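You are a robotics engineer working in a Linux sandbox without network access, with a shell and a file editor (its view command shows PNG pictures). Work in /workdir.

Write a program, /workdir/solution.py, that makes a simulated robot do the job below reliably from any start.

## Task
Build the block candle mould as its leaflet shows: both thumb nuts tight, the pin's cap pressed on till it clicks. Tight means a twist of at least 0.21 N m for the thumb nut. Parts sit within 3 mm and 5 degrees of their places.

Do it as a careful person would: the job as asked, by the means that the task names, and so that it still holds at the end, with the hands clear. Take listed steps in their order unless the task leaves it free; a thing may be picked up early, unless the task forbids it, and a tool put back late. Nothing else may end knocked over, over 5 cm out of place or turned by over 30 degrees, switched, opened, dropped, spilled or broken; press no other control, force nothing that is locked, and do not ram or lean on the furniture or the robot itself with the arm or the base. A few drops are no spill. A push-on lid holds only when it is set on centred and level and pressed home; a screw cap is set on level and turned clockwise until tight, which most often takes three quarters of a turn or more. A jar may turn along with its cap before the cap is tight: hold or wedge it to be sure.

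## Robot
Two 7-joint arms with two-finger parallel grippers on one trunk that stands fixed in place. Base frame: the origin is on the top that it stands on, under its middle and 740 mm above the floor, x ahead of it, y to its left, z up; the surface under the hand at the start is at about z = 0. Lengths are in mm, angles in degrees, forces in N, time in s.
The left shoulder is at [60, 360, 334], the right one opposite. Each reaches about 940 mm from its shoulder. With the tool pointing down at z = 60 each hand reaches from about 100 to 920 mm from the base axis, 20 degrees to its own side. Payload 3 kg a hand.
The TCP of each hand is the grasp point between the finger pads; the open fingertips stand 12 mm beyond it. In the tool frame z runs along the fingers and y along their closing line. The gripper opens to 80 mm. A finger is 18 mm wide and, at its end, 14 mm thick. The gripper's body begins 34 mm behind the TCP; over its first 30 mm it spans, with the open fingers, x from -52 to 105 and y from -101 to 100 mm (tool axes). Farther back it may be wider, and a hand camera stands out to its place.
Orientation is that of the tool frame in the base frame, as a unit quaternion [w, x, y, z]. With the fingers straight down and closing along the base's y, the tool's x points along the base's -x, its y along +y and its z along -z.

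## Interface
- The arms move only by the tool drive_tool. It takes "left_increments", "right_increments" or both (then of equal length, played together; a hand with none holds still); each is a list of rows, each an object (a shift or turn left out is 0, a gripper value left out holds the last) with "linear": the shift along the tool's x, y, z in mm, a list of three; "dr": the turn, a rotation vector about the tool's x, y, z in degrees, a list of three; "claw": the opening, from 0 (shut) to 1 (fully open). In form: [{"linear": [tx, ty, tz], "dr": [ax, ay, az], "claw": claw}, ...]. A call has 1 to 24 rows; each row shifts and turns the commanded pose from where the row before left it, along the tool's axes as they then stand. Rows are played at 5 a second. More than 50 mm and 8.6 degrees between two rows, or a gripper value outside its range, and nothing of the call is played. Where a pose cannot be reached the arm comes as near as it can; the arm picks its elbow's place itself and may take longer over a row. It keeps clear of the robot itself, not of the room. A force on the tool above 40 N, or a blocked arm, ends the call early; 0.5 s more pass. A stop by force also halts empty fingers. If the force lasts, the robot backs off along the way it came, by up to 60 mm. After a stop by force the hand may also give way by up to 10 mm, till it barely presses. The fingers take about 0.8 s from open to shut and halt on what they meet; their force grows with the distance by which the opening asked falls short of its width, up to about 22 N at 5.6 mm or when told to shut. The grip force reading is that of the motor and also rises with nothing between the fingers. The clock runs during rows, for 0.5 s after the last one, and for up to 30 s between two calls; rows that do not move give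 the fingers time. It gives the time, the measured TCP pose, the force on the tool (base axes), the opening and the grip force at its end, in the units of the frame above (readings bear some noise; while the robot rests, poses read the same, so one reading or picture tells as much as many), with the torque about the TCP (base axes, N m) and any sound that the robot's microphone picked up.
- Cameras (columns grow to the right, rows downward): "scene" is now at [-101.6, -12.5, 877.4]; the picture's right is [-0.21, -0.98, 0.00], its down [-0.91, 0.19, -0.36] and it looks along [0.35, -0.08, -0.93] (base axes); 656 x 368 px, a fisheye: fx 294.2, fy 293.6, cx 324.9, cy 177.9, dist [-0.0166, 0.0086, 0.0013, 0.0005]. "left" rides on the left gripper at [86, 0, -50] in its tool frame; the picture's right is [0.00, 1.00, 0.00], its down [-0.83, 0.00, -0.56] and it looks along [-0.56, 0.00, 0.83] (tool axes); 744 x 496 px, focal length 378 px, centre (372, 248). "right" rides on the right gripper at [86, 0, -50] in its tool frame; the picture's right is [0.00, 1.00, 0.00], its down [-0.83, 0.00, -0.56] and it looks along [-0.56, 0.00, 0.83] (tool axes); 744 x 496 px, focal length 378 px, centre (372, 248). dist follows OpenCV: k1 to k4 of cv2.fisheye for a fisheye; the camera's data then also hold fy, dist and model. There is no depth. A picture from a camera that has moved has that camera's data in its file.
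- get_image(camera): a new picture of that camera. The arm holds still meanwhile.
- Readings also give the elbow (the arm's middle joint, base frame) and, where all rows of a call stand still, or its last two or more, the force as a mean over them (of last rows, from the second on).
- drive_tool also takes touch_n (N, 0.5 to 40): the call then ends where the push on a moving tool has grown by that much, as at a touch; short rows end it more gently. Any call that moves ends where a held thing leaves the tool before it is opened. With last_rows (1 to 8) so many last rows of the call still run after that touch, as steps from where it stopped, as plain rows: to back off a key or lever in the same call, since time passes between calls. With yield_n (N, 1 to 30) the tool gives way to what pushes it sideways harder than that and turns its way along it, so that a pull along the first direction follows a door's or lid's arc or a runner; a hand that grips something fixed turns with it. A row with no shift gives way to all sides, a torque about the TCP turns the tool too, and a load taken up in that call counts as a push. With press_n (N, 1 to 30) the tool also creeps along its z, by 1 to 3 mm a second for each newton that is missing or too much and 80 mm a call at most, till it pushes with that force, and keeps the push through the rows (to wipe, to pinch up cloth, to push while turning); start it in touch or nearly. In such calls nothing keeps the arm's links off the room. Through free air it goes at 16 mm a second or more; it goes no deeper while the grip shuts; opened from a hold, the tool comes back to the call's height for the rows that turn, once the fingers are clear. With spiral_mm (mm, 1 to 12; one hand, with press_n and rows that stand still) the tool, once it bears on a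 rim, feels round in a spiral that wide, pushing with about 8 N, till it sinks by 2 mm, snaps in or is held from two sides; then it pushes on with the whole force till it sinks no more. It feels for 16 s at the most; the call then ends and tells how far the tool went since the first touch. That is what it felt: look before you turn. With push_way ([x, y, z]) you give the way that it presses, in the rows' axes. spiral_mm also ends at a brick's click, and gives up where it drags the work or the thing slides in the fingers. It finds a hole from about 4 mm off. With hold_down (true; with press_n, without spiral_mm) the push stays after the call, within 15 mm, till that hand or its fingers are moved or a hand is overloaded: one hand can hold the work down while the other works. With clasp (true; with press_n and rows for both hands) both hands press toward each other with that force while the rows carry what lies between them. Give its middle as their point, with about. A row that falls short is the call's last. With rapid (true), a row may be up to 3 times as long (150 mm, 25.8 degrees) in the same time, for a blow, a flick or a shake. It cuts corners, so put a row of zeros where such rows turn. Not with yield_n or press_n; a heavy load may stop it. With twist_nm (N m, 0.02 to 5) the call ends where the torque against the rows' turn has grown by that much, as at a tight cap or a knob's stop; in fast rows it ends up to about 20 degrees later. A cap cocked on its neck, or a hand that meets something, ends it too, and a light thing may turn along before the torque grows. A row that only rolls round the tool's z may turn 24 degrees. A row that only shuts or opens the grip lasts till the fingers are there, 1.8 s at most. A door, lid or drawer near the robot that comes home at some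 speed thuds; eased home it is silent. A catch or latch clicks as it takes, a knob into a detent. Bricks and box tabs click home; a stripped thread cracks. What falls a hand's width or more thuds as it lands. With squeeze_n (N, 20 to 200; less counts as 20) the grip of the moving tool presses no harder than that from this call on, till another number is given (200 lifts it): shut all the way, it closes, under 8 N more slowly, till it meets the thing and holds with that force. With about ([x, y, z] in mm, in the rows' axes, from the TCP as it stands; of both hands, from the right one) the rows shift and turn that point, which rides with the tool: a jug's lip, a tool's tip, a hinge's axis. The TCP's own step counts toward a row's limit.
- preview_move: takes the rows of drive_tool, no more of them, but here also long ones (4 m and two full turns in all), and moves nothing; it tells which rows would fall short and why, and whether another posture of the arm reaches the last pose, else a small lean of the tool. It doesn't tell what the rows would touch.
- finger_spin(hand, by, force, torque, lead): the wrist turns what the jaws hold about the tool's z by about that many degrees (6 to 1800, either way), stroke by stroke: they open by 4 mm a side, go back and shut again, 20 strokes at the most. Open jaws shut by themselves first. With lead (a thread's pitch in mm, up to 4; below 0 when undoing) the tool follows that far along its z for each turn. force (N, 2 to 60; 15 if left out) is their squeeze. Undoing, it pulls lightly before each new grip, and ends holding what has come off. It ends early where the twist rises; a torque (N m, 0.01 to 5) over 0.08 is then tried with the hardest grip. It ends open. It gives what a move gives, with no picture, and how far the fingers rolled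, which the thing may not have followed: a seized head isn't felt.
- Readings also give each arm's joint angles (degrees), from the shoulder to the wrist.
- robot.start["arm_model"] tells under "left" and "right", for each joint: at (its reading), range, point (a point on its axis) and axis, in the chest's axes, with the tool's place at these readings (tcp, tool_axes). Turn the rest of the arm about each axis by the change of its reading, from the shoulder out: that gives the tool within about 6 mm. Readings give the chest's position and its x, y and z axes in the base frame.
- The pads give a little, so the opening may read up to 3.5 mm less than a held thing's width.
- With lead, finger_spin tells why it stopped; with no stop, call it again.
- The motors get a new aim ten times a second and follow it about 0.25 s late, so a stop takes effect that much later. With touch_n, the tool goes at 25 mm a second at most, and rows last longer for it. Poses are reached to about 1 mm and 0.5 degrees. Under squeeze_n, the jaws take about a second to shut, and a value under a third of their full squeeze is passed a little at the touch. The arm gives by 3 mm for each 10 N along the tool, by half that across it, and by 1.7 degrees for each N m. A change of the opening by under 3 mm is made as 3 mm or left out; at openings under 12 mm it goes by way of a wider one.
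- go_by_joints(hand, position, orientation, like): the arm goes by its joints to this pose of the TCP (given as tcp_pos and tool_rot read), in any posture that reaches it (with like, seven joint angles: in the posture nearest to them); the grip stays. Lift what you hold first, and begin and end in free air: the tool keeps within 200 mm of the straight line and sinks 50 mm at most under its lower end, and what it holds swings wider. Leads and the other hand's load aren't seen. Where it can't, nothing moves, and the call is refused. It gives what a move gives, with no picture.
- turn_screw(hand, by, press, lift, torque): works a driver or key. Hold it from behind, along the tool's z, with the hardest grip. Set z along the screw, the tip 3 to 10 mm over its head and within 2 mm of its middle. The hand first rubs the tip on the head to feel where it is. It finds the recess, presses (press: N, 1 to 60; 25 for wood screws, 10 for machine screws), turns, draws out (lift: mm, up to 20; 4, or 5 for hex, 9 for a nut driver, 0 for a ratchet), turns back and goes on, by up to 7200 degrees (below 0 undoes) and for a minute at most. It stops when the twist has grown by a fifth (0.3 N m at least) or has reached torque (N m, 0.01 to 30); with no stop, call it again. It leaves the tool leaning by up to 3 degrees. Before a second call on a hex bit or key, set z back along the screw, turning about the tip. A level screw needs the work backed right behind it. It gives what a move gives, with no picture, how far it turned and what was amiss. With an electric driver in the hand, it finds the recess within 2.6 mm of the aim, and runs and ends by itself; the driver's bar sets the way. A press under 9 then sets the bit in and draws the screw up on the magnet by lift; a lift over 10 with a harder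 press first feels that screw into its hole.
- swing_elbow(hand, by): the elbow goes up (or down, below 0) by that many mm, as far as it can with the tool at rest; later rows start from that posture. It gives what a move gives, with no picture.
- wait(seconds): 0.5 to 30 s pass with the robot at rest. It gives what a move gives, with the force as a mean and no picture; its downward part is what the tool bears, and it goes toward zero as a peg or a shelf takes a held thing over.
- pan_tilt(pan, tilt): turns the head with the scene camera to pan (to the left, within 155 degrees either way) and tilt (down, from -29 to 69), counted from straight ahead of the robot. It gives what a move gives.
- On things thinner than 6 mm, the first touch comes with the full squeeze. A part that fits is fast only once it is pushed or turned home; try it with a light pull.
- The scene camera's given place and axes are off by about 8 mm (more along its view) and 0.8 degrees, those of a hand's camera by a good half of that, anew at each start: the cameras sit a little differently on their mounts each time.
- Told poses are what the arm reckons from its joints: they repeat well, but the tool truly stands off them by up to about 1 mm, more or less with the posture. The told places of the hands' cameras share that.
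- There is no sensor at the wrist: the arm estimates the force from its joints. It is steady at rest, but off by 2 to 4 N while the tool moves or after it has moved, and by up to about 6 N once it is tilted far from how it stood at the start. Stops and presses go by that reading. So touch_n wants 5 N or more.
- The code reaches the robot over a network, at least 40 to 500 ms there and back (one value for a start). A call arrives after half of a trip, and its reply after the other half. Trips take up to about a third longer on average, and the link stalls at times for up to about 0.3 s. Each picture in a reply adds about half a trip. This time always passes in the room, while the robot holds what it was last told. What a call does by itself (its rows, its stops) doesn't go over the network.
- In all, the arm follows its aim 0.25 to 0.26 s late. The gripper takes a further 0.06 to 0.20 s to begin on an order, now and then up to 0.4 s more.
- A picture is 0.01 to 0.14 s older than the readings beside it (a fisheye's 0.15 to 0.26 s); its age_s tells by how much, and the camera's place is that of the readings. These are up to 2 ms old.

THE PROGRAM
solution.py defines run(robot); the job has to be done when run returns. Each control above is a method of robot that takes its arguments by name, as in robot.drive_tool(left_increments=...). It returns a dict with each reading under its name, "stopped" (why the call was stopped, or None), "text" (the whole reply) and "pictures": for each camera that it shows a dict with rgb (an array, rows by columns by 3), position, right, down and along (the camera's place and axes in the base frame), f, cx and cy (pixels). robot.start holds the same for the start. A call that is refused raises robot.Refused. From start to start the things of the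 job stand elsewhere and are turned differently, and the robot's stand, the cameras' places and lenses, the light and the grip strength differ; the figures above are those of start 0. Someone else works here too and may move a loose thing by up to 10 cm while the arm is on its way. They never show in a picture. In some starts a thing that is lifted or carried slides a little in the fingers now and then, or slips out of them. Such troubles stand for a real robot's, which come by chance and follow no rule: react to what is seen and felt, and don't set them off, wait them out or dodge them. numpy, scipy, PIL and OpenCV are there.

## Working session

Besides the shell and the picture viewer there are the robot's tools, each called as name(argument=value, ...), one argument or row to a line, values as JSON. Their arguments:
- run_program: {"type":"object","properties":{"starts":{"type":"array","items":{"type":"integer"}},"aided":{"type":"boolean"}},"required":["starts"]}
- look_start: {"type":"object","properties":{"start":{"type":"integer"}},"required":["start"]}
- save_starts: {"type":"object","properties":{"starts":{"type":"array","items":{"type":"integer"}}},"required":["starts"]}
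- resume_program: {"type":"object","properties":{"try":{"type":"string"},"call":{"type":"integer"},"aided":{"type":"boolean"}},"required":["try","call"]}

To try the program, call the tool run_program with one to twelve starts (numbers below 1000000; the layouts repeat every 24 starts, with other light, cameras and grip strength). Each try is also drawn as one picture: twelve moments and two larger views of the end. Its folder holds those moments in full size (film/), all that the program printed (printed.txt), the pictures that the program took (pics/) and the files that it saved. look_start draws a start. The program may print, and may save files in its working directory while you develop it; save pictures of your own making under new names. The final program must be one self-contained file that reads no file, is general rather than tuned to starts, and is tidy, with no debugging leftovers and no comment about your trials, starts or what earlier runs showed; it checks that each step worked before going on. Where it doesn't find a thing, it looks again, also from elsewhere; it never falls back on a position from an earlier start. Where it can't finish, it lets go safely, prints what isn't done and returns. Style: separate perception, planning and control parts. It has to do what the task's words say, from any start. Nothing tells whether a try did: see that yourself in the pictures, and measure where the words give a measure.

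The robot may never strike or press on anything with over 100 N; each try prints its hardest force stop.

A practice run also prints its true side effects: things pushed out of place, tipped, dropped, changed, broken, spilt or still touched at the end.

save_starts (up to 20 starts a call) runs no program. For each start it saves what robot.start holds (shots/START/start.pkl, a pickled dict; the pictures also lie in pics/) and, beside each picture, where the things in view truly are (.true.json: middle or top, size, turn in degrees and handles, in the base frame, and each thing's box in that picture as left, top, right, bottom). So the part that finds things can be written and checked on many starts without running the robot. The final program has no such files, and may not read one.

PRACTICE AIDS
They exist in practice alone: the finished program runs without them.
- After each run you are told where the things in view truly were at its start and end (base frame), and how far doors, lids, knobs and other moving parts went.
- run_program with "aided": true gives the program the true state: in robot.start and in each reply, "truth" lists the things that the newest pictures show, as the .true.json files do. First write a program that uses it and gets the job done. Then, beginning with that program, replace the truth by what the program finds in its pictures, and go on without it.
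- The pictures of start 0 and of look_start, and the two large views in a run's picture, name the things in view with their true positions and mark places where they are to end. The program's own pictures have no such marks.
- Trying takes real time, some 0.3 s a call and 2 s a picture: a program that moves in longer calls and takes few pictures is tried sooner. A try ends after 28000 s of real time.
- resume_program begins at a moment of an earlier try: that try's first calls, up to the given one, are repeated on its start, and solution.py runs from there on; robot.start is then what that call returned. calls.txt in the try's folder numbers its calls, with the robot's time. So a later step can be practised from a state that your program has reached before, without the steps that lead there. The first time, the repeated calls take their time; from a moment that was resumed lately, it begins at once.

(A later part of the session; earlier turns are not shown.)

```bash
cd /workdir; cat src/10_geometry* src/20_kit*
```

```text
"""Builds the block candle mould as its leaflet shows.

The file has five parts: geometry, the kit, perception, planning and control, and then the job.
Lengths are in mm and angles in degrees; poses are 4 x 4 matrices in the robot's base frame.
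"""
import contextlib
import copy
import functools
import itertools
from collections import Counter
from dataclasses import dataclass, field

import cv2
import numpy as np
from scipy.optimize import least_squares
from scipy.spatial import cKDTree
from scipy.spatial.transform import Rotation


class Trouble(Exception):
    """A step did not work; the text says what was seen or felt."""
    weight = 1.0  # how much it counts toward giving the step up
    blame = 0  # how much it counts against the route that the hand was on


class Refusal(Trouble):
    """The robot would not carry out a motion; nothing has moved."""
    weight = 0.0


class Shortfall(Trouble):
    """A hand did not get to its aim, though nothing stopped it."""
    blame = 1


class Bump(Trouble):
    """A hand met something on its way."""
    blame = 3


class NoWay(Trouble):
    """The planner finds no way to do a step."""
    weight = 3.0


class Impasse(Exception):
    """The job can't be finished; the text says why."""


class GivenUp(Impasse):
    """A step has been tried too often."""


# ================================================================================================
# Geometry
# ================================================================================================

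def shift(x=0.0, y=0.0, z=0.0):
    pose = np.eye(4)
    pose[:3, 3] = x, y, z
    return pose


def turn(x=0.0, y=0.0, z=0.0):
    """The turn about the rotation vector (x, y, z)."""
    pose = np.eye(4)
    pose[:3, :3] = cv2.Rodrigues(np.radians([float(x), float(y), float(z)]))[0]
    return pose


def upright(x, y, z=0.0, yaw=0.0):
    return shift(x, y, z) @ turn(z=yaw)


def nudge(step):
    """The pose of six numbers: a shift, then a rotation vector."""
    return shift(*step[:3]) @ turn(*step[3:6])


def as_step(pose):
    return np.r_[pose[:3, 3], Rotation.from_matrix(pose[:3, :3]).as_rotvec(degrees=True)]


def inverse(pose):
    return np.linalg.inv(pose)


def between(start, end, length, angle=8.0):
    """Poses in equal steps on the straight way from one pose to another, without the first."""
    step = as_step(inverse(start) @ end)
    count = int(np.ceil(max(np.linalg.norm(step[:3]) / length, np.linalg.norm(step[3:]) / angle, 1e-6)))
    return [start @ nudge(step * (k + 1) / count) for k in range(count)]


def carry(pose, points):
    return np.asarray(points, float) @ pose[:3, :3].T + pose[:3, 3]


def yaw_of(pose):
    return float(np.degrees(np.arctan2(pose[1, 0], pose[0, 0])))


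def tilt_of(pose):
    return float(np.degrees(np.arccos(np.clip(pose[2, 2], -1, 1))))


def turned_like(pose, yaw):
    """A pose turned on the spot about the upright."""
    return upright(*pose[:3, 3], yaw) @ shift(*-pose[:3, 3]) @ pose


def levelled(pose, z):
    return upright(*pose[:2, 3], z, yaw_of(pose))


def apart(first, second):
    """The level distance between two poses."""
    return float(np.linalg.norm(first[:2, 3] - second[:2, 3]))


def bearing(start, end):
    return float(np.degrees(np.arctan2(end[1] - start[1], end[0] - start[0])))


def is_near(first, second, length, angle):
    step = as_step(inverse(first) @ second)
    return np.linalg.norm(step[:3]) <= length and np.linalg.norm(step[3:]) <= angle


def unit(vectors):
    return vectors / np.maximum(np.linalg.norm(vectors, axis=-1, keepdims=True), 1e-9)


def box(x, y, z):
    """A box from its three (low, high) spans; a single number is a half width."""
    return np.array([(-span, span) if np.isscalar(span) else span for span in (x, y, z)], float).T


def drum(radius, span, x=0.0):
    """Boxes that about fill an upright cylinder from within."""
    halves = [radius * np.array([np.cos(angle), np.sin(angle)])
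              for angle in np.radians([45] if radius < 4 else [17, 45, 73])]
    return [box((x - along, x + along), across, span) for along, across in halves]


def box_distance(points, boxes):
    """Signed distances of points (..., 3) from each of the boxes: (..., number of boxes)."""
    boxes = np.asarray(boxes)
    out = np.maximum(boxes[:, 0] - points[..., None, :], points[..., None, :] - boxes[:, 1])
    return np.linalg.norm(np.maximum(out, 0), axis=-1) + np.minimum(out.max(axis=-1), 0)


def box_skin(solid, spacing):
    """Points on the faces of a box."""
    axes = [np.linspace(low, high, int(np.ceil((high - low) / spacing)) + 1) for low, high in solid.T]
    grid = np.stack(np.meshgrid(*axes), -1).reshape(-1, 3)
    return grid[((grid == solid[0]) | (grid == solid[1])).any(axis=1)]


def rectangle(half_x, half_y, x=0.0, y=0.0):
    return np.array([[-1, -1], [1, -1], [1, 1], [-1, 1]]) * [half_x, half_y] + [x, y]


def ring(radius, sides, x=0.0, y=0.0):
    angles = np.arange(sides) * 2 * np.pi / sides
    return np.c_[x + radius * np.cos(angles), y + radius * np.sin(angles)]


UP = np.array([0.0, 0.0, 1.0])
FINGERS_DOWN = np.diag([-1.0, 1.0, -1.0, 1.0])


# ================================================================================================
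# The kit
# ================================================================================================

class Shape:
    """The edges that a camera can see of a thing, and boxes that fill it."""

    def __init__(self, spacing, *solids):
        self.spacing = spacing
        self.solids = np.array(solids)
        self.skin = np.concatenate([box_skin(solid, max(5.0, spacing)) for solid in solids])
        self.corners = np.concatenate([box_skin(solid, 999) for solid in solids])
        self.edges = np.zeros((0, 4, 3))  # a point, the edge's way, and the normals of its two faces
        self.rods, self.domes = [], []

    def line(self, start, end, face, other_face):
        start, way = np.array(start, float), np.subtract(end, start)
        count = max(1, round(np.linalg.norm(way) / self.spacing) - 1)
        samples = [[start + way * (k + 1) / (count + 1), unit(way), face, other_face]
                   for k in range(count)]
        self.edges = np.concatenate([self.edges, samples])
        return self

    def rim(self, outline, z, up=1, hole=False):
        """The border of a face that looks up or down; outlines run anticlockwise."""
        for start, end in zip(outline, np.roll(outline, -1, axis=0)):
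            side = [0, 0, up] if hole else np.cross([*unit(end - start), 0], [0, 0, 1])
            self.line([*start, z], [*end, z], [0, 0, up], side)
        return self

    def prism(self, outline, low, high):
        ways = np.c_[unit(np.roll(outline, -1, axis=0) - outline), np.zeros(len(outline))]
        for corner, before, after in zip(outline, np.roll(ways, 1, axis=0), ways):
            if np.cross(before, after)[2] > 0:
                self.line([*corner, low], [*corner, high], *np.cross([before, after], [0, 0, 1]))
        return self.rim(outline, high).rim(outline, low, up=-1)

    def bore(self, outline, low, high):
        return self.rim(outline, high, hole=True).rim(outline, low, up=-1, hole=True)

    def dome(self, radius, top, fillet):
        """The rounded upper border of a round thing, which shows only as its outline."""
        self.domes.append((radius - fillet, top - fillet, fillet))
        return self

    def rod(self, radius, low, high, x=0.0):
        self.rods.append((radius, low, high, x))
        return self

    def joined(self, parts):
        """This shape with others on it, which are given with their places, turned by quarter turns."""
        whole = copy.copy(self)
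        for shape, place in parts:
            edges = shape.edges @ place[:3, :3].T
            edges[:, 0] += place[:3, 3]
            whole.edges = np.concatenate([whole.edges, edges[::3]])
            whole.solids = np.concatenate([whole.solids, np.sort(carry(place, shape.solids), axis=1)])
        return whole

    def seen_from(self, eye):
        """Points on the edges that face an eye, and the edges' ways there."""
        facing = np.einsum('nk,nfk->nf', unit(eye - self.edges[:, 0]), self.edges[:, 2:]).max(axis=1)
        seen = [self.edges[facing > 0.12, :2]]
        for radius, low, high, x in self.rods:
            off = eye[:2] - [x, 0]
            if np.linalg.norm(off) > 2 * radius:
                heights = np.linspace(low, high, round((high - low) / self.spacing) + 2)[1:-1]
                for side in (1, -1):
                    angle = np.arctan2(off[1], off[0]) + side * np.arccos(radius / np.linalg.norm(off))
                    seen.append([[[x + radius * np.cos(angle), radius * np.sin(angle), z], [0, 0, 1]]
                                 for z in heights])
        for radius, z, fillet in self.domes:
            sight = eye - z * UP
            axes = np.linalg.svd(sight[None])[2][1:]
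            normals = ring(1, 180) @ axes
            normals += np.outer(radius * np.linalg.norm(normals[:, :2], axis=1) + fillet, sight) / (sight @ sight)
            loop = (radius * unit(normals * [1, 1, 0]) + fillet * unit(normals) + z * UP)[np.r_[:180, 0]]
            run = np.r_[0, np.linalg.norm(np.diff(loop @ axes.T, axis=0), axis=1).cumsum()]
            count = 40 if radius > 3 else int(np.clip(7000 / np.linalg.norm(sight), 16, 80))  # more on a tip near by
            marks = np.linspace(0, run[-1], count, endpoint=False)
            points = np.transpose([np.interp(marks, run, values) for values in loop.T])
            ways = unit(np.roll(points, -1, axis=0) - np.roll(points, 1, axis=0))
            seen.append(np.stack([points, ways], axis=1)[points[:, 2] > z + 0.05 * fillet])
        return np.concatenate(seen).transpose(1, 0, 2)


def level_spots(outline, z):
    return np.c_[outline, np.full(len(outline), z)]


def axis_spots(low, high):
    return np.outer(np.linspace(low, high, 6), [0, 0, 1])


BASE_TOP, POST_TOP, BAR_TOP, STUD_TIP, STUD_X, SOCKET_AT = 21.0, 107.0, 125.0, 138.0, 78.0, 36.0
THREAD, LEAD = 6.5, 1.0  # how far a nut is screwed down from where it drops to, and how far with each turn
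SOCKETS = rectangle(SOCKET_AT, SOCKET_AT)


def base_shape():
    studs = [solid for x in (-STUD_X, STUD_X)
             for solid in drum(6, (BASE_TOP, POST_TOP), x) + drum(3, (POST_TOP, STUD_TIP), x)]
    shape = Shape(3.0, box(95, 56, (0, BASE_TOP)), *studs).prism(rectangle(95, 56), 0, BASE_TOP)
    shape.rim(rectangle(24, 24), BASE_TOP, hole=True)
    for x, y in SOCKETS:
        shape.rim(rectangle(9.5, 9.5, x, y), BASE_TOP, hole=True)
    for x in (-STUD_X, STUD_X):
        shape.rod(6, BASE_TOP, POST_TOP, x).rod(3, POST_TOP + 2, STUD_TIP - 2, x)
    return shape


def post_shape():
    side = np.array([(-9, -9), (-2.5, -9), (-2.5, -5), (2.5, -5), (2.5, -9)])
    outline = np.concatenate([side @ turn(z=90 * k)[:2, :2].T for k in range(4)])
    ribs = [box(x, y, (0, 100)) for x in ((-9, -2.5), (2.5, 9)) for y in ((-9, -2.5), (2.5, 9))]
    shape = Shape(5.0, box(5, 5, (0, 100)), *ribs).prism(outline, 0, 100)
    shape.spacing = 1.3
    return shape.rim(outline, 100).rim(outline, 0, up=-1)


def wall_shape():
    shape = Shape(4.0, box(30.5, 2, (0, 86))).prism(rectangle(30.5, 2), 0, 86)
    shape.spacing = 1.0
    for x in (-30.5, 30.5):
        for z, up in ((0, -1), (86, 1)):
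            shape.line([x, -2, z], [x, 2, z], [0, 0, up], [np.sign(x), 0, 0])
    return shape


def frame_shape():
    half = np.array([(-47, -47), (47, -47), (47, -13), (90, -13), (90, 13), (47, 13)])
    rails = [box(*spans, (0, 10)) for rail in ((-47, -29), (29, 47))
             for spans in ((47, rail), (rail, 47))]
    shape = Shape(3.0, *rails, box((47, 90), 13, (0, 10)), box((-90, -47), 13, (0, 10)))
    shape.prism(np.r_[half, -half], 0, 10).prism(rectangle(29, 29)[::-1], 0, 10)
    return shape.bore(ring(3.75, 12, STUD_X), 0, 10).bore(ring(3.75, 12, -STUD_X), 0, 10)


def bar_shape():
    shape = Shape(3.0, box(90, 9, (0, 8))).prism(rectangle(90, 9), 0, 8).bore(ring(3.3, 12), 0, 8)
    return shape.bore(ring(3.75, 12, STUD_X), 0, 8).bore(ring(3.75, 12, -STUD_X), 0, 8)


def nut_shape():
    shape = Shape(2.0, *drum(13.8, (4, 14)), box(4.8, 4.8, (0, 4))).bore(ring(3.1, 12), 0, 14).rim(ring(13.8, 36), 14)
    return shape.rod(13.8, 4, 14).rim(ring(13.8, 36), 4, up=-1).rod(6.8, 0, 4).rim(ring(6.8, 18), 0, up=-1)


def rack_shape():
    shape = Shape(5.0, box(73.3, 126.2, (0, 18))).prism(rectangle(73.3, 126.2), 0, 18)
    for x, y in rectangle(25, 25, -26.5, 78.5):
        shape.rim(rectangle(10, 10, x, y), 18, hole=True)
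    return shape.rim(ring(11.4, 24, 50.4, 78.5), 18, hole=True)


@dataclass(eq=False)
class Hold:
    """A way to hold a part: the tool's pose in the part's frame, and the width between the fingers."""
    pose: np.ndarray
    width: float
    cost: float = 0.0
    rough: bool = False  # good only for moving the part to a better spot


def tip_depth(pitch):
    """How far the fingertips of a leaning hand reach below its grasp point."""
    return 12 * np.cos(np.radians(pitch)) + 9 * np.sin(np.radians(abs(pitch)))


def holds(width, floor, places, yaws, pitches=(0, 12, -12, 25, -25, 38, -38, 50), cost=0.0):
    """Holds whose fingertips reach down to a floor, at places (x, y) of the part turned by yaws."""
    return [Hold(turn(z=yaw) @ shift(x, y, floor + tip_depth(pitch)) @ FINGERS_DOWN @ turn(y=pitch),
                 width, cost + abs(pitch) / 12 + 0.3 * rank)
            for (rank, (x, y)), yaw, pitch in itertools.product(enumerate(places), yaws, pitches)]


def presses(floor, pitches):
    """Poses of the shut fingers with their tips, or the lower edge of these, at a height over the origin."""
    edges = np.sign(pitches) * (12 * np.sin(np.radians(np.abs(pitches))) - 9 * np.cos(np.radians(pitches)))
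    return [hold for pitch, x in zip(pitches, edges) for hold in holds(0, floor, [(x, 0)], ALL_ROUND, [pitch])]


def rough_holds(width, rim, yaws, cost=4.0):
    """Holds on the near side of a low part by a leaning hand, whose fingertips reach just past a rim."""
    leans = ((-12, 2, 11.3), (-18, 2, 12.3), (-24, 2, 13.1), (46, 2, 11.1), (51, 6, 9))  # pitch, floor, reach
    return [Hold(hold.pose, width, cost + floor / 4 + 4 / bite, True)
            for (pitch, floor, reach), bite in itertools.product(leans, (6, 2))
            for hold in holds(width, floor, [(np.sign(pitch) * (rim + reach - bite), 0)], yaws, [pitch])]


@dataclass(eq=False)
class Kind:
    """One sort of thing. Its frame has the origin under its middle and z up, as it is built in."""
    name: str
    shape: Shape
    paint: str
    spots: np.ndarray  # points inside it, where a camera sees its paint
    period: float = 180.0  # the turn about z after which it looks the same
    rest: np.ndarray = field(default_factory=shift)  # how it is laid out on the table
    steepest: float = 0.0  # how far from upright it can be once it has fallen
    reversible: bool = False  # whether it is the same upside down
    holds: list = field(default_factory=list)

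    @property
    def height(self):
        return self.shape.corners[:, 2].max()

    @property
    def girth(self):
        """How far it reaches out from its axis."""
        return np.linalg.norm(self.shape.corners[:, :2], axis=1).max()

    @property
    def flips(self):
        return [shift(), shift(z=self.height) @ turn(x=180)][:1 + self.reversible]

    @property
    def twins(self):
        """The turns that leave it looking the same."""
        return [flip @ turn(z=yaw) for flip in self.flips for yaw in np.arange(0, 360, self.period or 22.5)]


BASE = Kind('base', base_shape(), 'metal', level_spots(np.r_[[(0, 0)], rectangle(88, 49)], 18))
RACK = Kind('rack', rack_shape(), 'wood', period=360.0,
            spots=level_spots(np.r_[[(30, 0)], rectangle(45, 118, 20), rectangle(18, 40, 45)], 16))
LEAFLET = Kind('leaflet', Shape(12.0, box(210, (0, 4), (0, 297))).prism(rectangle(210, 2, 0, 2), 0, 297),
               'paper', np.array([(x, 2, 6) for x in (0, -200, -100, 100, 200)]), 360.0, turn(x=-27))
REST = Kind('rest', Shape(5.0, box(42, 75, (0, 12))), 'wood', np.zeros((0, 3)))
PAD = Kind('pad', Shape(2.0, box(23, 23, (0, 14))).prism(rectangle(23, 23), 0, 14)
           .rim(ring(11, 24), 14, hole=True), 'pink', level_spots(ring(17, 8), 12), 90.0, steepest=180)
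PIN = Kind('pin', Shape(3.0, *drum(2, (0, 118)), *drum(10, (0, 5))).rod(2, 6, 117)
           .rim(ring(9.85, 24), 4.8).rim(ring(9.85, 24), 0.2, up=-1).dome(2, 118, 0.5),
           'metal', axis_spots(5, 110), 0.0, steepest=120)
POST = Kind('post', post_shape(), 'metal', axis_spots(25, 95), 90.0, steepest=90, reversible=True)
WALL, WALL_SPOTS = wall_shape(), np.array([(x, 0, z) for z in (50, 80) for x in (0, -20, 20)])
FLUTED_WALL = Kind('fluted wall', WALL, 'teal', WALL_SPOTS, steepest=90, reversible=True)
SMOOTH_WALL = Kind('smooth wall', WALL, 'amber', WALL_SPOTS, steepest=90, reversible=True)
FRAME = Kind('frame', frame_shape(), 'black',
             level_spots(np.r_[ring(38, 4), rectangle(38, 38), [(62, 0), (-62, 0)]], 8),
             rest=shift(z=12), steepest=25)
BAR = Kind('bar', bar_shape(), 'red', level_spots([(x, 0) for x in (12, -12, 45, -45, 66, -66)], 6),
           rest=shift(z=12), steepest=25)
NUT = Kind('nut', nut_shape(), 'brass', level_spots(ring(8.5, 6), 12), 0.0, steepest=180)
CAP = Kind('cap', Shape(1.5, *drum(9, (0, 14))).rim(ring(9, 36), 0, up=-1).rod(9, 0, 12)
           .dome(9, 15, 3), 'black', level_spots(np.r_[[(0, 0)], ring(4, 5)], 8), 0.0, steepest=180)
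RACKED = (PIN, POST, FLUTED_WALL, SMOOTH_WALL)

HALVES, QUARTERS, ALL_ROUND = (0, 180), (0, 90, 180, 270), np.arange(0, 360, 22.5)
PAD.holds = holds(46, 5.5, [(0, 0), (-15, 0), (15, 0)], QUARTERS, (0, 15, -15, 30, -30, -38, 50))
PAD.holds += [hold for skew in (0, 10, -10, 20, -20) for hold in
              rough_holds(46 + abs(skew) / 2, 19 - abs(skew) / 3, np.add(QUARTERS, skew), 4 + abs(skew) / 8)]
PIN.holds = holds(4, 98, [(0, 0)], ALL_ROUND)
POST.holds = holds(18, 77, [(0, 0)], QUARTERS)
FLUTED_WALL.holds = SMOOTH_WALL.holds = holds(61, 71, [(0, 0)], (90, 270)) + holds(4, 71, [(0, 0)], HALVES, cost=8)
FRAME.holds = holds(18, 1, [(17, 38), (17, -38), (-17, 38), (-17, -38)], HALVES) + holds(
    26, 1, [(60, 0), (-60, 0)], HALVES)
BAR.holds = holds(18, 1, [(-14, 0), (14, 0), (-45, 0), (45, 0)], HALVES)
NUT.holds = holds(27.5, 3, [(0, 0)], ALL_ROUND) + rough_holds(27.5, 0, np.arange(0, 360, 11.25))
CAP.holds = holds(18, 2, [(0, 0)], ALL_ROUND) + rough_holds(18, 0, np.arange(0, 360, 11.25))
# The base is taken by the web between two sockets, with a corner of each fingertip in one of them.
BASE.holds = [hold for pitch in (40, -28) for hold in holds(50, 14.5, [(np.sign(pitch) * 38, 0)], (90, 270), [pitch])]
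CAP_PUSHES, DRAGS = presses(19, (0, 20, -20, 35, -35)), presses(4, (0, 18, -18, 35, 47))


@dataclass(eq=False)
class Seat:
    """Where a part belongs on another, and through what depth it is guided on its way down."""
    kind: Kind
    place: np.ndarray
    depth: float
    on: object = None
    drops: tuple = (0,)  # the heights above its place at which it may be let go
    guides: list = field(default_factory=list)  # the seats of the parts whose tops lead it in
    tilt: float = None  # for a spot on the table where a fallen part is tipped over: the tilt that it is to end at
    part: object = None  # what sits in it
    fast: bool = False  # whether that is screwed tight or has clicked home

    @property
    def pose(self):
        return self.place if self.on is None else self.on.pose @ self.place

    @property
    def mouth(self):
        """Its pose, moved as far as the tops of its guides stand off their own places."""
        if not self.guides:
            return self.pose
        tops = [[0, 0, guide.kind.height] for guide in self.guides]
        due = np.array([carry(guide.pose, top) for guide, top in zip(self.guides, tops)])[:, :2] @ [1, 1j]
        seen = np.array([carry(guide.part.pose, top) for guide, top in zip(self.guides, tops)])[:, :2] @ [1, 1j]
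        off = (seen - due).mean()
        yaw = np.angle((seen[-1] - seen[0]) * np.conj(due[-1] - due[0]), deg=True) if len(due) > 1 else 0
        return shift(off.real, off.imag) @ self.pose @ turn(z=yaw)

    @property
    def done(self):
        return self.part is not None and (self.fast or self.kind not in (NUT, CAP))

    def misfit(self, thing):
        """How far off this seat a thing is, as a share of what is allowed."""
        off = inverse(self.pose) @ thing.pose
        if self.kind is NUT:
            off[2, 3] = max(off[2, 3], 0)
        return max(np.linalg.norm(off[:3, 3]) / (3.8 if self.kind is CAP else 2.8), tilt_of(off) / 4)


def leaflet_steps(base):
    """The seats of the leaflet's steps 2 to 9, in their order."""
    pad = Seat(PAD, shift(z=17), 4, base, drops=(0, 1))
    pin = Seat(PIN, shift(z=26), 5, base, guides=[pad])
    posts = [Seat(POST, shift(x, y, 7), 14, base) for x, y in SOCKETS]
    walls = [Seat(kind, turn(z=90 * k) @ shift(0, -SOCKET_AT, BASE_TOP), POST_TOP - BASE_TOP, base,
                  drops=(17, 22, 28), guides=[posts[k], posts[(k + 1) % 4]])
             for kind, k in ((FLUTED_WALL, 1), (FLUTED_WALL, 3), (SMOOTH_WALL, 0), (SMOOTH_WALL, 2))]
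    return [pad, pin, *posts, *walls, Seat(FRAME, shift(z=POST_TOP), 31, base),
            Seat(BAR, shift(z=117), 27, base, guides=[pin]),
            *(Seat(NUT, shift(x, 0, BAR_TOP + THREAD), 6.5, base) for x in (-STUD_X, STUD_X)),
            Seat(CAP, shift(z=136), 8, base, guides=[pin])]


def rack_slots(rack):
    """The rack's slots; either kind of wall may stand in those of the walls."""
    return [Seat(PIN, shift(50.4, 78.5, 5), 13, rack),
            *(Seat(POST, shift(x, y, 5), 13, rack) for x, y in rectangle(25, 25, -26.5, 78.5)),
            *(Seat(kind, shift(-26.5, 3.5 - 38 * k, 5), 13, rack)
              for k in range(4) for kind in (FLUTED_WALL, SMOOTH_WALL))]


@dataclass(eq=False)
class Thing:
    """A thing in the room. Its place is counted from what it stands on, and moves with that."""
    kind: Kind
    place: np.ndarray
    on: object = None
    drift: np.ndarray = field(default_factory=shift)  # how far off its place the latest pictures show it
    astray: bool = False  # whether it has to be looked for

    @property
    def anchor(self):
        return self.place if self.on is None else self.on.pose @ self.place

    @property
    def pose(self):
        return self.anchor @ self.drift

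    @property
    def middle(self):
        return carry(self.pose, [0, 0, self.kind.height / 2])

    @property
    def fallen(self):
        return self.on is None and tilt_of(self.place) > 1

    @property
    def overturned(self):
        """Whether it is a low part that lies on its side or on its head."""
        return self.kind.steepest == 180 and tilt_of(self.pose) > 45

    def ground(self):
        """Lays a fallen thing on the table, where the pictures show it a hair over or under that."""
        lowest = carry(self.pose, self.kind.shape.skin)[:, 2].min()
        if self.fallen and lowest < 1.5:
            self.put(shift(z=-lowest) @ self.pose)

    def put(self, pose, on=None):
        self.place, self.on, self.drift = pose if on is None else inverse(on.pose) @ pose, on, shift()


def hand_solids(opening):
    """Boxes that fill the gripper and its camera, in the tool frame; the first six are the fingers."""
    fingers = [box(half, np.sort(side * (opening / 2 + np.array(out))), span) for side in (1, -1)
               for half, out, span in ((9, (0, 14), (-10, 12)), (10.5, (0, 21), (-22, -10)),
                                       (10.5, (0, 27), (-35, -22)))]
    return np.array([*fingers, box(22, 101, (-103, -34)), box((-52, -22), 16, (-76, -38)),
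                     box((76, 117), 14, (-80, -41)), box((22, 100), 14, (-103, -66)),
                     box(30, 98, (-150, -103)), box(45, 45, (-170, -100))])
```

```bash
cd /workdir; cat src/40_arm_model* src/50_planner*
```

```text
# ================================================================================================
# Planning
# ================================================================================================

class ArmModel:
    """Kinematics and rough bulk of one arm. A posture is a row of seven joint readings."""

    # Per joint: the twist and the side step from the joint before, then the step along the axis.
    LINKS = np.array([turn(x=twist) @ shift(aside, 0, along) for twist, aside, along in (
        (0, 0, 0), (-90, 0, 0), (90, 0, 316), (90, 82.5, 0), (-90, -82.5, 384), (90, 0, 0), (90, 88, 207))])
    ZERO = np.array([0, 0, 0, 0, 0, 180, 180.0])
    # Balls (x, y, z, radius) around the pedestal and each link, with the berth that the robot gives itself.
    # The last link is the tool.
    BALLS = (
        ((7, 11, -294, 87), (-76, -5, -287, 85), (5, 4, -227, 94), (61, -15, -330, 59)),
        ((1, -2, -161, 63), (-6, -25, -119, 65), (-11, -30, -25, 60), (0, -68, 0, 64)),
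        ((-2, -21, 82, 63), (-4, -41, 47, 68), (1, -102, 23, 63), (3, -160, -2, 61)),
        ((0, 0, -95, 60), (42, 35, -42, 64), (83, 55, 0, 62)),
        ((0, 0, 55, 58), (-40, 35, 30, 58), (-83, 95, 0, 58)),
        ((0, 0, -230, 56), (0, 45, -180, 44), (0, 75, -125, 36), (0, 85, -65, 38), (0, 75, 0, 52)),
        ((-8, 2, 6, 42), (31, 20, 11, 43), (85, 30, 2, 54), (88, -8, 3, 53), (75, 52, -2, 52)),
        ((-12, 4, -142, 43), (18, 5, -145, 46), (-12, 73, -112, 33), (93, 3, -67, 26), (57, -3, -89, 17),
         (-31, -1, -49, 32), (-21, 2, -83, 40), (2, -72, -98, 39), (14, 91, -83, 18),
         *((0, y, -52, 31) for y in (-82, 82)), *((0, y, z, 28) for y in (-41, 0, 41) for z in (-54, -89)),
         (0, -49, 9, 18), (0, 49, 9, 18)),
    )
    LINK_OF = np.concatenate([[k] * len(balls) for k, balls in enumerate(BALLS)])
    RADII = np.array([ball[3] for balls in BALLS for ball in balls], float)
    MAST = np.array([(-29, -10, 26, 53), (16, 11, 32, 30), (16, -11, 32, 30), (1, 0, 76, 28), (-24, -9, 84, 35),
                     *((-17 - 0.17 * z, 0, 130 + z, 22) for z in range(0, 480, 30)),
                     *((-95, 0, z, 34) for z in range(610, 800, 45)), (-130, 0, 880, 97)], float)

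    def __init__(self, told, chest):
        self.shoulder = np.array(told['point'][0]) + chest
        self.limits = np.array(told['range'], float)
        side = np.sign(told['axis'][0][2])
        self.sense = np.array([side, 1, side, -1, side, -1, side])
        self.centres = [np.c_[np.array(balls)[:, :3], np.ones(len(balls))].T for balls in self.BALLS]
        for centres, across in zip(self.centres, (1, 1, 2, 1, 2, 1, 2, 1)):  # the left arm mirrors the right one
            centres[across] *= side

    @classmethod
    def _link(cls, k, angles):
        spin = np.zeros(np.shape(angles) + (4, 4))
        spin[..., 0, 0] = spin[..., 1, 1] = np.cos(angles)
        spin[..., 1, 0] = np.sin(angles)
        spin[..., 0, 1] = -spin[..., 1, 0]
        spin[..., 2, 2] = spin[..., 3, 3] = 1
        return cls.LINKS[k] @ spin

    def frames(self, postures):
        """The frames of the pedestal and the seven links, for rows of postures."""
        links = self._link(slice(7), np.radians(np.atleast_2d(postures) * self.sense + self.ZERO))
        frames = np.empty((8, len(links), 4, 4))
        frames[0] = shift(*self.shoulder)
        for k in range(7):
            frames[k + 1] = frames[k] @ links[:, k]
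        return frames

    def strays(self, postures, zeros):
        """How the tool stands off its told poses if the joints truly stand some degrees off their readings."""
        return np.linalg.inv(self.frames(postures)[-1]) @ self.frames(np.add(postures, zeros))[-1]

    def balls(self, postures):
        placed = [(frame @ centres)[:, :3] for frame, centres in zip(self.frames(postures), self.centres)]
        return np.concatenate(placed, axis=2).transpose(0, 2, 1)

    def postures(self, pose, spacing=2.5):
        """The postures within the joint limits that reach a pose, for a sweep of the last joint."""
        last = np.radians(np.arange(*self.limits[6], spacing) * self.sense[6] + self.ZERO[6])
        wrist = pose @ inverse(self._link(6, last))
        seen = (inverse(wrist) @ np.r_[self.shoulder, 1])[:, :3]
        upper, lower = np.hypot(316, 82.5), np.hypot(384, 82.5)
        with np.errstate(invalid='ignore', divide='ignore'):
            bend = np.arccos(((seen ** 2).sum(1) - upper ** 2 - lower ** 2) / (2 * upper * lower))
            elbow = -bend - np.arctan2(82.5, 316) - np.arctan2(82.5, 384)
            along = inverse(self._link(3, np.nan_to_num(elbow)) @ self._link(4, 0.0)) @ [0, 0, -316, 1]
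            roll = np.arcsin(seen[:, 2] / along[:, 0])
        found = []
        for fifth in (roll, np.pi - roll):
            sixth = (np.arctan2(along[:, 2], along[:, 0] * np.cos(fifth))
                     - np.arctan2(seen[:, 1], seen[:, 0]))
            forearm = self._link(3, elbow) @ self._link(4, fifth) @ self._link(5, sixth)
            ball = wrist[:, :3, :3] @ forearm[:, :3, :3].transpose(0, 2, 1)
            for sign in (1, -1):
                found.append(np.c_[np.arctan2(sign * ball[:, 1, 2], sign * ball[:, 0, 2]),
                                   sign * np.arccos(np.clip(ball[:, 2, 2], -1, 1)),
                                   np.arctan2(sign * ball[:, 2, 1], -sign * ball[:, 2, 0]),
                                   elbow, fifth, sixth, last])
        middle = self.limits.mean(axis=1)
        found = (np.degrees(np.concatenate(found)) - self.ZERO) * self.sense
        found = (found - middle + 180) % 360 - 180 + middle
        return found[self.slack(found).min(axis=1) >= 0]

    def jacobians(self, postures):
        """The tool's poses, and how they move with each joint: mm per radian, and radians times 200."""
        frames = self.frames(postures)[1:]
        axes, levers = frames[..., :3, 2].T * self.sense, (frames[-1, :, :3, 3] - frames[..., :3, 3]).T
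        moves = axes[[1, 2, 0]] * levers[[2, 0, 1]] - axes[[2, 0, 1]] * levers[[1, 2, 0]]
        return frames[-1], np.concatenate([moves, 200 * axes]).transpose(1, 0, 2)

    def follow(self, postures, poses):
        """The postures that lead through close poses with the least motion; not a number where none does."""
        chain = []
        for pose in poses:
            for _ in range(2):
                now, jacobians = self.jacobians(np.where(np.isnan(postures), 0, postures))
                spin = pose[:3, :3] @ now[:, :3, :3].transpose(0, 2, 1)
                spin = (spin - spin.transpose(0, 2, 1))[:, [2, 0, 1], [1, 2, 0]]
                error = np.hstack([pose[:3, 3] - now[:, :3, 3], 100 * spin])
                across = jacobians.transpose(0, 2, 1)
                change = across @ np.linalg.solve(jacobians @ across + np.eye(6), error[..., None])
                postures = postures + np.degrees(change[..., 0])
            postures = np.where(np.abs(error).max(axis=1, keepdims=True) < 5, postures, np.nan)
            chain.append(postures)
        return np.array(chain)

    def slack(self, postures):
        """How far each joint is from its nearer limit."""
        return np.minimum(postures - self.limits[:, 0], self.limits[:, 1] - postures)

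    @staticmethod
    def _gap(centres, radii, others, other_radii):
        squares = (centres ** 2).sum(axis=2)[:, :, None] + (others ** 2).sum(axis=2)[:, None]
        spans = np.sqrt(np.abs(squares - 2 * centres @ others.transpose(0, 2, 1)))
        return (spans - (radii[:, None] + other_radii)).reshape(len(spans), -1).min(axis=1)

    def own_gap(self, balls):
        """The least gap between the far links and the arm's own near links or the mast."""
        far, near = np.arange(len(self.RADII)) >= np.argmax(self.LINK_OF == 5) + 2, self.LINK_OF <= 2
        moving = self.LINK_OF >= 3
        return np.minimum(self._gap(balls[:, far], self.RADII[far], balls[:, near], self.RADII[near]),
                          self._gap(balls[:, moving], self.RADII[moving], self.MAST[None, :, :3], self.MAST[:, 3]))

    def gap_to_arm(self, balls, other):
        return self._gap(balls, self.RADII, other, self.RADII)


class Clutter:
    """Points on the skins of the things that an arm has to keep clear of."""

    def __init__(self, things, *others):
        self.points = np.concatenate([[(0, 0, -999)], *others,
                                      *(carry(thing.pose, thing.kind.shape.skin) for thing in things)])
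        self.tree = cKDTree(self.points[::3])

    def distance(self, points):
        return np.minimum(self.tree.query(points, distance_upper_bound=150)[0], 150)

    def near(self, pose, reach):
        """The points within a level reach of a pose."""
        return self.points[np.linalg.norm(self.points[:, :2] - pose[:2, 3], axis=1) < reach]


class Scene:
    """What the program knows of the things on the table. A part in a hand is not among them."""

    def __init__(self):
        self.things, self.table = [], None
        self.strangers = np.zeros((0, 3))  # points on things that are no part of the job

    def all_of(self, kind):
        return [thing for thing in self.things if thing.kind is kind]

    @property
    def placed(self):
        """The things whose places are known."""
        return [thing for thing in self.things if not thing.astray and not (thing.on and thing.on.astray)]

    def blockers(self, *without):
        return [(thing.pose, thing.kind.shape.solids) for thing in self.placed if thing not in without]

    def clutter(self, without=None, filled=()):
        """The clutter without one thing, as it will be once some more seats are filled."""
        coming = [Thing(seat.kind, seat.pose) for seat in filled]
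        return Clutter([thing for thing in self.things if thing is not without] + coming, self.strangers)

    def vacant(self, kind, seats=None):
        """Those of some seats, or else of the rack's slots, that are for a kind and have none like it in them."""
        seats = rack_slots(*self.all_of(RACK)) if seats is None else seats
        return [seat for seat in seats if seat.kind is kind and not self.is_taken(kind, seat.pose)]

    def is_taken(self, kind, pose):
        """Whether a known thing of a kind's shape is about where one at some pose would be."""
        middle = Thing(kind, pose).middle
        return any(np.linalg.norm((thing.middle - middle) * [1, 1, 0.6]) < 14
                   for thing in self.placed if thing.kind.shape is kind.shape)


@dataclass(eq=False)
class Route:
    """A way between a gate high over the table and a pose for work, from which it rises straight up."""
    side: str
    gate: np.ndarray
    above: np.ndarray
    lifted: np.ndarray
    work: np.ndarray
    stroke: list  # the poses that the hand has to go through from the pose for work
    posture: np.ndarray  # at the gate
    cost: float


@dataclass(eq=False)
class Move:
    """How one arm takes a part to a seat."""
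    thing: Thing
    hold: Hold
    fetch: Route
    seat: Seat
    twin: np.ndarray
    drop: float
    bring: Route
    cost: float


GATE_HEIGHT = 330.0
ROOM = box((-400, 680), (-1000, 540), (-400, 1400))  # the arms stay within this
PARKED = {'left': np.array([0, -54, 0, 132, 0, 102, 0.0]), 'right': np.array([-18, -42, -28, 126, -20, 95, -12.0])}
ARM_COSTS = {'right': 0.0, 'left': 2.0}
STROKE = 60.0  # how far a nut is turned in one grip
# How a route may bow on its way up: a climb with a step and a tilt toward a heading, which is 0 away from the
# shoulder, and then the height of its gate.
BOWS = [(40, *bow, GATE_HEIGHT) for bow in ((0, 0, 0), (45, 0, 0), (0, 15, 0), (90, 0, 0), (-45, 0, 0),
                                            (40, 15, 70), (40, 15, -70), (-90, 0, 0), (0, -15, 0))]
BOWS += [(130, 100, 0, 0, GATE_HEIGHT), (170, 116, -36, -11, 190), (125, 160, -35, 0, 190)]
WIDE_BOWS = [(climb, step, tilt, heading, height) for height, heading, (climb, step), tilt in itertools.product(
    (GATE_HEIGHT, 190), sorted(range(-150, 181, 30), key=abs), ((25, 70), (130, 60), (40, 130), (110, 130)), (0, -25))]


def gap_to_solids(points, pose, solids):
    """The least distance from some points to each of some boxes at a pose, up to 10 mm."""
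    local = pose[:3, :3].T @ points.T - (pose[:3, 3] @ pose[:3, :3])[:, None]
    low, high = solids[:, 0].min(axis=0) - 10, solids[:, 1].max(axis=0) + 10
    near = ((local > low[:, None]) & (local < high[:, None])).all(axis=0)
    return box_distance(local.T[near], solids).min(axis=0, initial=10) if near.any() else np.full(len(solids), 10.0)


def hand_is_clear(points, poses, opening):
    solids = hand_solids(opening)
    needed = np.where(np.arange(len(solids)) < 6, 0.8, 4.0)
    for pose in poses:
        lowest = pose[2, 3] + (solids * pose[2, :3]).min(axis=1).sum(axis=1)
        if (lowest < needed).any() or (
                gap_to_solids(points[points[:, 2] > lowest.min() - 5], pose, solids) < needed).any():
            return False
    return True


def opening_for(hold, taking):
    return min(80.0, max(hold.width + (16 if taking else 8), 13))


def holds_as_it_lies(thing, clutter):
    """More holds for a part that has fallen: from above, with the fingertips as low as its ground allows."""
    kind, near = thing.kind, clutter.near(thing.pose, 400)
    found = [Hold(shift(z=kind.height) @ turn(x=180) @ hold.pose, hold.width, hold.cost, True)
             for hold in kind.holds if hold.rough and tilt_of(thing.pose) > 170]
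    seeds = [hold for hold in kind.holds if hold.pose[2, 2] < -0.999]
    for flip, seed, share, pitch in itertools.product(kind.flips, seeds, (0.55, 0.75, 1), (0, 20, -12, -24, 35, 46)):
        height = share * kind.height if share < 1 else min(seed.pose[2, 3], kind.height - 3)
        pose = thing.pose @ flip @ shift(z=height - seed.pose[2, 3]) @ seed.pose
        across = pose[:3, 1].copy()
        down = unit(across[2] * across - UP)
        pose[:3, :3] = np.c_[np.cross(across, down), across, down]
        for sink in (15, 8, 4, 2.5, 1.2, 0.4) if abs(across[2]) < 0.72 else ():
            work = pose @ shift(z=min(sink - tip_depth(pitch), 0)) @ turn(y=pitch)
            if hand_is_clear(near, [work], opening_for(seed, True)):
                cost = seed.cost + 6 * abs(across[2]) + 2 * share - 1
                found += [Hold(inverse(thing.pose) @ work, seed.width, cost + 5 * rough, rough)
                          for rough in (False, True)]
                break
    return found


def holds_for(thing, clutter):
    return thing.kind.holds + (holds_as_it_lies(thing, clutter) if thing.fallen else [])


def presses_on(thing):
    """Ways to set the shut fingertips on a part as it lies, on its middle or toward its corners."""
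    skin, found, spots = carry(thing.pose, thing.kind.shape.skin), [], [thing.middle]
    for spot in thing.middle + 0.6 * (carry(thing.pose, thing.kind.shape.corners) - thing.middle):
        if all(np.linalg.norm((spot - other)[:2]) > 20 for other in spots):
            spots.append(spot)
< truncated lines 287-364 >
... and the cost of each way."""
        model = self.models[side]
        chain = model.follow(starts, poses)
        worst = self.strain(side, chain.reshape(-1, 7), clutter).reshape(-1, len(starts)).max(axis=0)
        cramped = np.nan_to_num(model.slack(chain)).min(axis=(0, 2)) < 8
        return chain[-1], np.maximum(0.3 * worst, worst - 3) + 2.5 * cramped

    def sweep_is_clear(self, side, start, end, clutter, load):
        """Whether the arm and its load stay in free air while the joints turn evenly."""
        model = self.models[side]
        postures = np.linspace(start, end, int(np.abs(end - start).max() / 4) + 2)
        hand, tools = model.LINK_OF == 7, model.frames(postures)[-1]
        gaps = [*self.gaps(side, postures, clutter).T,
                (clutter.distance(model.balls(postures)[:, hand]) - model.RADII[hand]).min(axis=1),
                tools[:, 2, 3] - GATE_HEIGHT + 60]
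        if load is not None:
            gaps.append(clutter.distance([carry(tool, load) for tool in tools]).min(axis=1))
        return all(gap.min() >= min(12, gap[0], gap[-1]) - 1 for gap in gaps)

    def way(self, side, start, end, load=None):
        """Postures that lead from one posture in free air to another. The load is a held part's points."""
        clutter = self.scene.clutter()
        if self.sweep_is_clear(side, start, end, clutter, load):
            return [end]
        chance = np.random.default_rng(0)
        for spread in (20, 35, 55):
            vias = start + chance.uniform(0.2, 0.8, (1500, 1)) * (end - start) + chance.normal(0, spread, (1500, 7))
            tools = self.models[side].frames(vias)[-1]
            vias = vias[(tools[:, 2, 3] > GATE_HEIGHT) & (tools[:, 2, 2] < -0.4)]
            vias = vias[self.strain(side, vias, clutter) < 5]
            vias = sorted(vias, key=lambda via: np.linalg.norm(via - start) + np.linalg.norm(via - end))[:30]
            firsts = [via for via in vias if self.sweep_is_clear(side, start, via, clutter, load)]
            lasts = [via for via in vias if self.sweep_is_clear(side, via, end, clutter, load)]
            for first, last in sorted(itertools.product(firsts, lasts), key=lambda pair: pair[0] is not pair[1]):
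                if self.sweep_is_clear(side, first, last, clutter, load):
                    return [first, end] if first is last else [first, last, end]
        return None

    def route(self, side, kind, hold, work, rise, opening, clutter, limit=np.inf, stroke=()):
        """The easiest route by which a hand gets to a part and away again, with it or without, or None."""
        model, near = self.models[side], clutter.near(work, 300)
        if not hand_is_clear(near, [work, *stroke], opening):
            return None
        starts, strain = self.stances(side, work, clutter)
        lifted = between(work, shift(z=rise) @ work, 12)
        if not len(starts) or strain[0] > limit or not hand_is_clear(near, lifted, opening):
            return None
        some = np.unique((np.linspace(0, 1, 26) ** 1.5 * (len(starts) - 1)).astype(int))
        strain = strain[some] + (2 * self.trace(side, starts[some], stroke, clutter)[1] if stroke else 0)
        starts = model.follow(starts[some], lifted[::-2][::-1])[-1]
        usable = np.isfinite(strain + self.strain(side, starts, clutter))
        starts, strain, best = starts[usable], strain[usable], None
        with_part = np.r_[near, carry(work @ inverse(hold.pose), kind.shape.skin)]
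        outward = bearing(model.shoulder, work[:3, 3])

        def load_gap(pose):
            return gap_to_solids(near, pose @ inverse(hold.pose), kind.shape.solids).min()

        least_gap = min(3, load_gap(lifted[-1]) - 1)
        for climb, step, tilt, heading, height in BOWS + WIDE_BOWS * hold.rough if usable.any() else ():
            pivot = upright(*lifted[-1][:3, 3], outward + heading)
            above = pivot @ shift(step, 0, climb) @ turn(y=tilt) @ inverse(pivot) @ lifted[-1]
            gate = shift(z=max(height - above[2, 3], 1)) @ above
            way = between(lifted[-1], above, 15) + between(above, gate, 30)
            if hand_is_clear(with_part, way, opening) and all(load_gap(pose) > least_gap for pose in way):
                ends, costs = self.trace(side, starts, way, clutter)
                costs += strain + abs(step) / 150 + abs(tilt) / 25 + 2 * (height < GATE_HEIGHT)
                costs += self.doubt(side, work, ends)
                if costs.min() < (np.inf if best is None else best.cost):
                    best = Route(side, gate, above, lifted[-1], work, stroke, ends[costs.argmin()], costs.min())
                if costs.min() < strain.min() + 1:
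                    break
        return best

    def doubt(self, side, work, postures):
        """What it costs more to try a route like some that were refused."""
        costs = np.zeros(len(postures))
        for route in self.refused:
            if route.side == side and apart(route.work, work) < 20 and tilt_of(inverse(route.work) @ work) < 10:
                same = (np.abs(postures - route.posture).max(axis=1) < 20) & is_near(route.work, work, 3, 3)
                costs += np.where(same, np.inf, 1.2)
        return costs

    def direct(self, thing, seats, grip=None, filled=(), routes=None):
        """The easiest move of a part to one of the seats in one hold, or None.

        With a grip, the part is in that hand already. The move is made once some more seats are filled.
        Routes that were planned before in the same scene can be handed in.
        """
        clutter, kind, best = self.scene.clutter(thing, filled), thing.kind, None
        routes = {} if routes is None else routes

        def route(side, hold, work, rise, opening, limit):
            key = side, rise, opening, *work.round(2).ravel()
            if key not in routes:
                routes[key] = self.route(side, kind, hold, work, rise, opening, clutter, limit)
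            return routes[key]

        options = [(grip.side, grip.hold)] if grip else itertools.product(ARM_COSTS, holds_for(thing, clutter))
        for side, hold in sorted(options, key=lambda option: ARM_COSTS[option[0]] + option[1].cost):
            spent = ARM_COSTS[side] + hold.cost
            limit = np.inf if best is None else best.cost - spent - 0.8
            if limit < 0:
                break
            ends, fetch = list(self.ends(seats, hold, clutter)), None
            if ends and not grip:
                rise = 6 if hold.rough else 25
                fetch = route(side, hold, thing.pose @ hold.pose, rise, opening_for(hold, True), 2 * limit)
                if fetch is None:
                    continue
                spent += 0.5 * fetch.cost
            for seat, twin, drop, work in ends:
                bring = route(side, hold, work, seat.depth - drop + 16, opening_for(hold, False), limit)
                cost = np.inf if bring is None else spent + bring.cost + drop / 25
                cost += 0 if seat.tilt is None else abs(tilt_of(twin) - seat.tilt) / 5
                if cost < (np.inf if best is None else best.cost):
                    best = Move(thing, hold, fetch, seat, twin, drop, bring, cost)
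        return best

    @staticmethod
    def ends(seats, hold, clutter):
        """The ways in which the hand has room to set a part on a seat: with the least drop for each twin."""
        twins = None
        for seat in seats:
            near = clutter.near(seat.pose, 300)
            if twins is None:
                twins = seat.kind.twins if seat.tilt is None else tipped(seat.kind, hold, seat.tilt)
            for twin in () if hold.rough and seat.on else twins:
                for drop in seat.drops:
                    work = shift(z=drop) @ seat.pose @ twin @ hold.pose
                    if hand_is_clear(near, [work], opening_for(hold, False)):
                        yield seat, twin, drop, work
                        break

    def free_spots(self, thing, filled=()):
        """Where a part can be set down: in the rack, or on bare table where the arms have most room."""
        slots = self.scene.vacant(thing.kind)
        return slots + (self.bare_spots(thing, filled) if thing.fallen or not slots else [])

    def bare_spots(self, thing, filled=()):
        """Seats on the table, where a long part that has fallen lies, and any other part stands."""
        kind, clutter, lies = thing.kind, self.scene.clutter(thing, filled), thing.fallen and thing.kind in RACKED
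        rest = on_table(kind, turn(x=lies * (94 if kind is PIN else 90)))
        radius = np.linalg.norm(carry(rest, kind.shape.corners)[:, :2], axis=1).max()
        spots = lattice(20, 180, 500, 0) + [320, -200, 0]
        spots = spots[(self.scene.table.room(spots) > radius + 8) & (clutter.distance(spots) > radius + 15)]
        yaws = np.arange(0, 360 / len(kind.flips) if lies else kind.period or 1, 45)
        return [Seat(kind, upright(*spot, yaw) @ rest, 0) for spot in self.roomiest(spots, clutter) for yaw in yaws]

    def roomiest(self, spots, clutter):
        """Those few of some spots on the table, well apart, where the arms have most room, best first."""
        reach, chosen = np.linalg.norm(spots[:, :2] - self.models['right'].shoulder[:2], axis=1), []
        merit = (clutter.distance(spots + [0, 0, 90]) + np.minimum(clutter.distance(spots), 70)
                 - np.maximum(np.abs(reach - 440) - 130, 0))
        for spot in spots[np.argsort(-merit)]:
            if len(chosen) < 8 and all(np.linalg.norm(spot - other) > 60 for other in chosen):
                chosen.append(spot)
        return chosen

    def relay(self, thing, seats, grip=None, filled=()):
        """A move that sets a part down where a direct move can take it to one of the seats, or None."""
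        best, found, routes = None, dict(vars(thing)), {}
        for spot in self.free_spots(thing, filled):
            thing.put(spot.pose)
            second = self.direct(thing, seats, None, filled)
            vars(thing).update(found)
            first = second and self.direct(thing, [spot], grip, (), routes)
            if first:
                first.cost += second.cost + 3
                if best is None or first.cost < best.cost:
                    best = first
                if second.cost < 6:
                    break
        return best

    def tip_over(self, thing, grip=None):
        """A move that turns a fallen part from its head onto its side, or from there upright, or None."""
        spots = {tuple(spot.pose[:3, 3]) for spot in self.bare_spots(thing)}
        seats = [Seat(thing.kind, upright(*spot, yaw), 0, tilt=90 * (tilt_of(thing.pose) > 120))
                 for spot in spots for yaw in range(0, 360, 45)]
        return self.direct(thing, seats, grip)

    def can_take(self, thing, clutter):
        return any(self.route(side, thing.kind, hold, thing.pose @ hold.pose, 6, opening_for(hold, True), clutter)
                   for side, hold in itertools.product(ARM_COSTS, holds_for(thing, clutter)))

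    def move(self, things, seats, grip=None):
        """The next move toward having one of some parts on one of some seats, or None."""
        for thing in things:
            thing.ground()
        things = [thing for thing in things if grip or thing.on or self.can_take(thing, self.scene.clutter(thing))]
        moves = [self.direct(thing, seats, grip) for thing in things]
        if not any(move and move.cost < 12 for move in moves):
            moves += [self.tip_over(thing, grip) if thing.overturned else self.relay(thing, seats, grip)
                      for thing in things]
        return min(filter(None, moves), key=lambda move: move.cost, default=None)

    def access(self, part, place, choices, motion=lambda work: ()):
        """The easiest of some holds for work on a part that stays on its ground and the route to it, or None.

        The motion gives the poses that the hand has to go through from its pose for work.
        """
        clutter, best, least = self.scene.clutter(part), None, np.inf
        for side, hold in itertools.product(ARM_COSTS, choices):
            spent, work = ARM_COSTS[side] + hold.cost, place @ hold.pose
            if not hold.rough and spent < least:
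                route = self.route(side, part.kind, hold, work, 30, opening_for(hold, False), clutter,
                                   least - spent, motion(work))
                if route and spent + route.cost < least:
                    best, least = (hold, route), spent + route.cost
        return best

    def drag(self, thing):
        """A level step that takes a part out into the open and the access for sliding it so, or None."""
        clutter, kind, start = self.scene.clutter(thing), thing.kind, thing.middle * [1, 1, 0]
        near, skin, spots = clutter.near(thing.pose, 400), carry(thing.pose, kind.shape.skin), []
        least_gap = min(gap_to_solids(near, thing.pose, kind.shape.solids).min(), 6) - 1.5
        for way in np.c_[ring(1, 24), np.zeros(24)]:
            ahead = start + way * (((skin - start) @ way).max() + 10)
            for step in np.outer(np.arange(10, 181, 10), way):
                if gap_to_solids(near, shift(*step) @ thing.pose, kind.shape.solids).min() < least_gap:
                    break
                if step @ way >= 30 and self.scene.table.room(ahead + step) > 0:
                    spots.append(start + step)
        steps = [spot - start for spot in self.roomiest(np.reshape(spots, (-1, 3)), clutter)]
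        choices = sorted(presses_on(thing), key=lambda hold: hold.cost)
        for sure, step in itertools.product((True, False), steps):
            if self.can_take(Thing(kind, shift(*step) @ thing.pose), clutter) is sure:
                access = self.access(thing, thing.pose, choices, along(step))
                if access:
                    return step, access
        return None

    def elbow_room(self, base):
        """Places a little farther out for a base that stands too near a shoulder, best first."""
        columns = np.array([ArmModel.MAST[0, :2], *(model.shoulder[:2] for model in self.models.values())])
        clutter, skin, found = self.scene.clutter(base), carry(base.pose, BASE.shape.skin), []

        def distances(step):
            return np.linalg.norm(base.pose[:2, 3] + step[:2] - columns, axis=1)

        now = distances(np.zeros(2))[1:].min()
        for step in lattice(7, 42, 42, 0) if now < 280 else ():
            gap = clutter.distance(skin[::3] + np.outer(np.linspace(0.25, 1, 4), step)[:, None]).min(axis=1)
            gain = min(distances(step)[1:].min(), 330) - now
            if gain > 15 and gap[-1] > 12 and gap.min() > 8 and np.linalg.norm(step) < 45:
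                merit = gain + min(distances(step)[0], 280) + min(gap[-1], 40) / 3 - np.linalg.norm(step) / 4
                found.append((merit, step))
        return [base.pose[:3, 3] * [1, 1, 0] + step for _, step in sorted(found, key=lambda pair: -pair[0])][:24:3]
```

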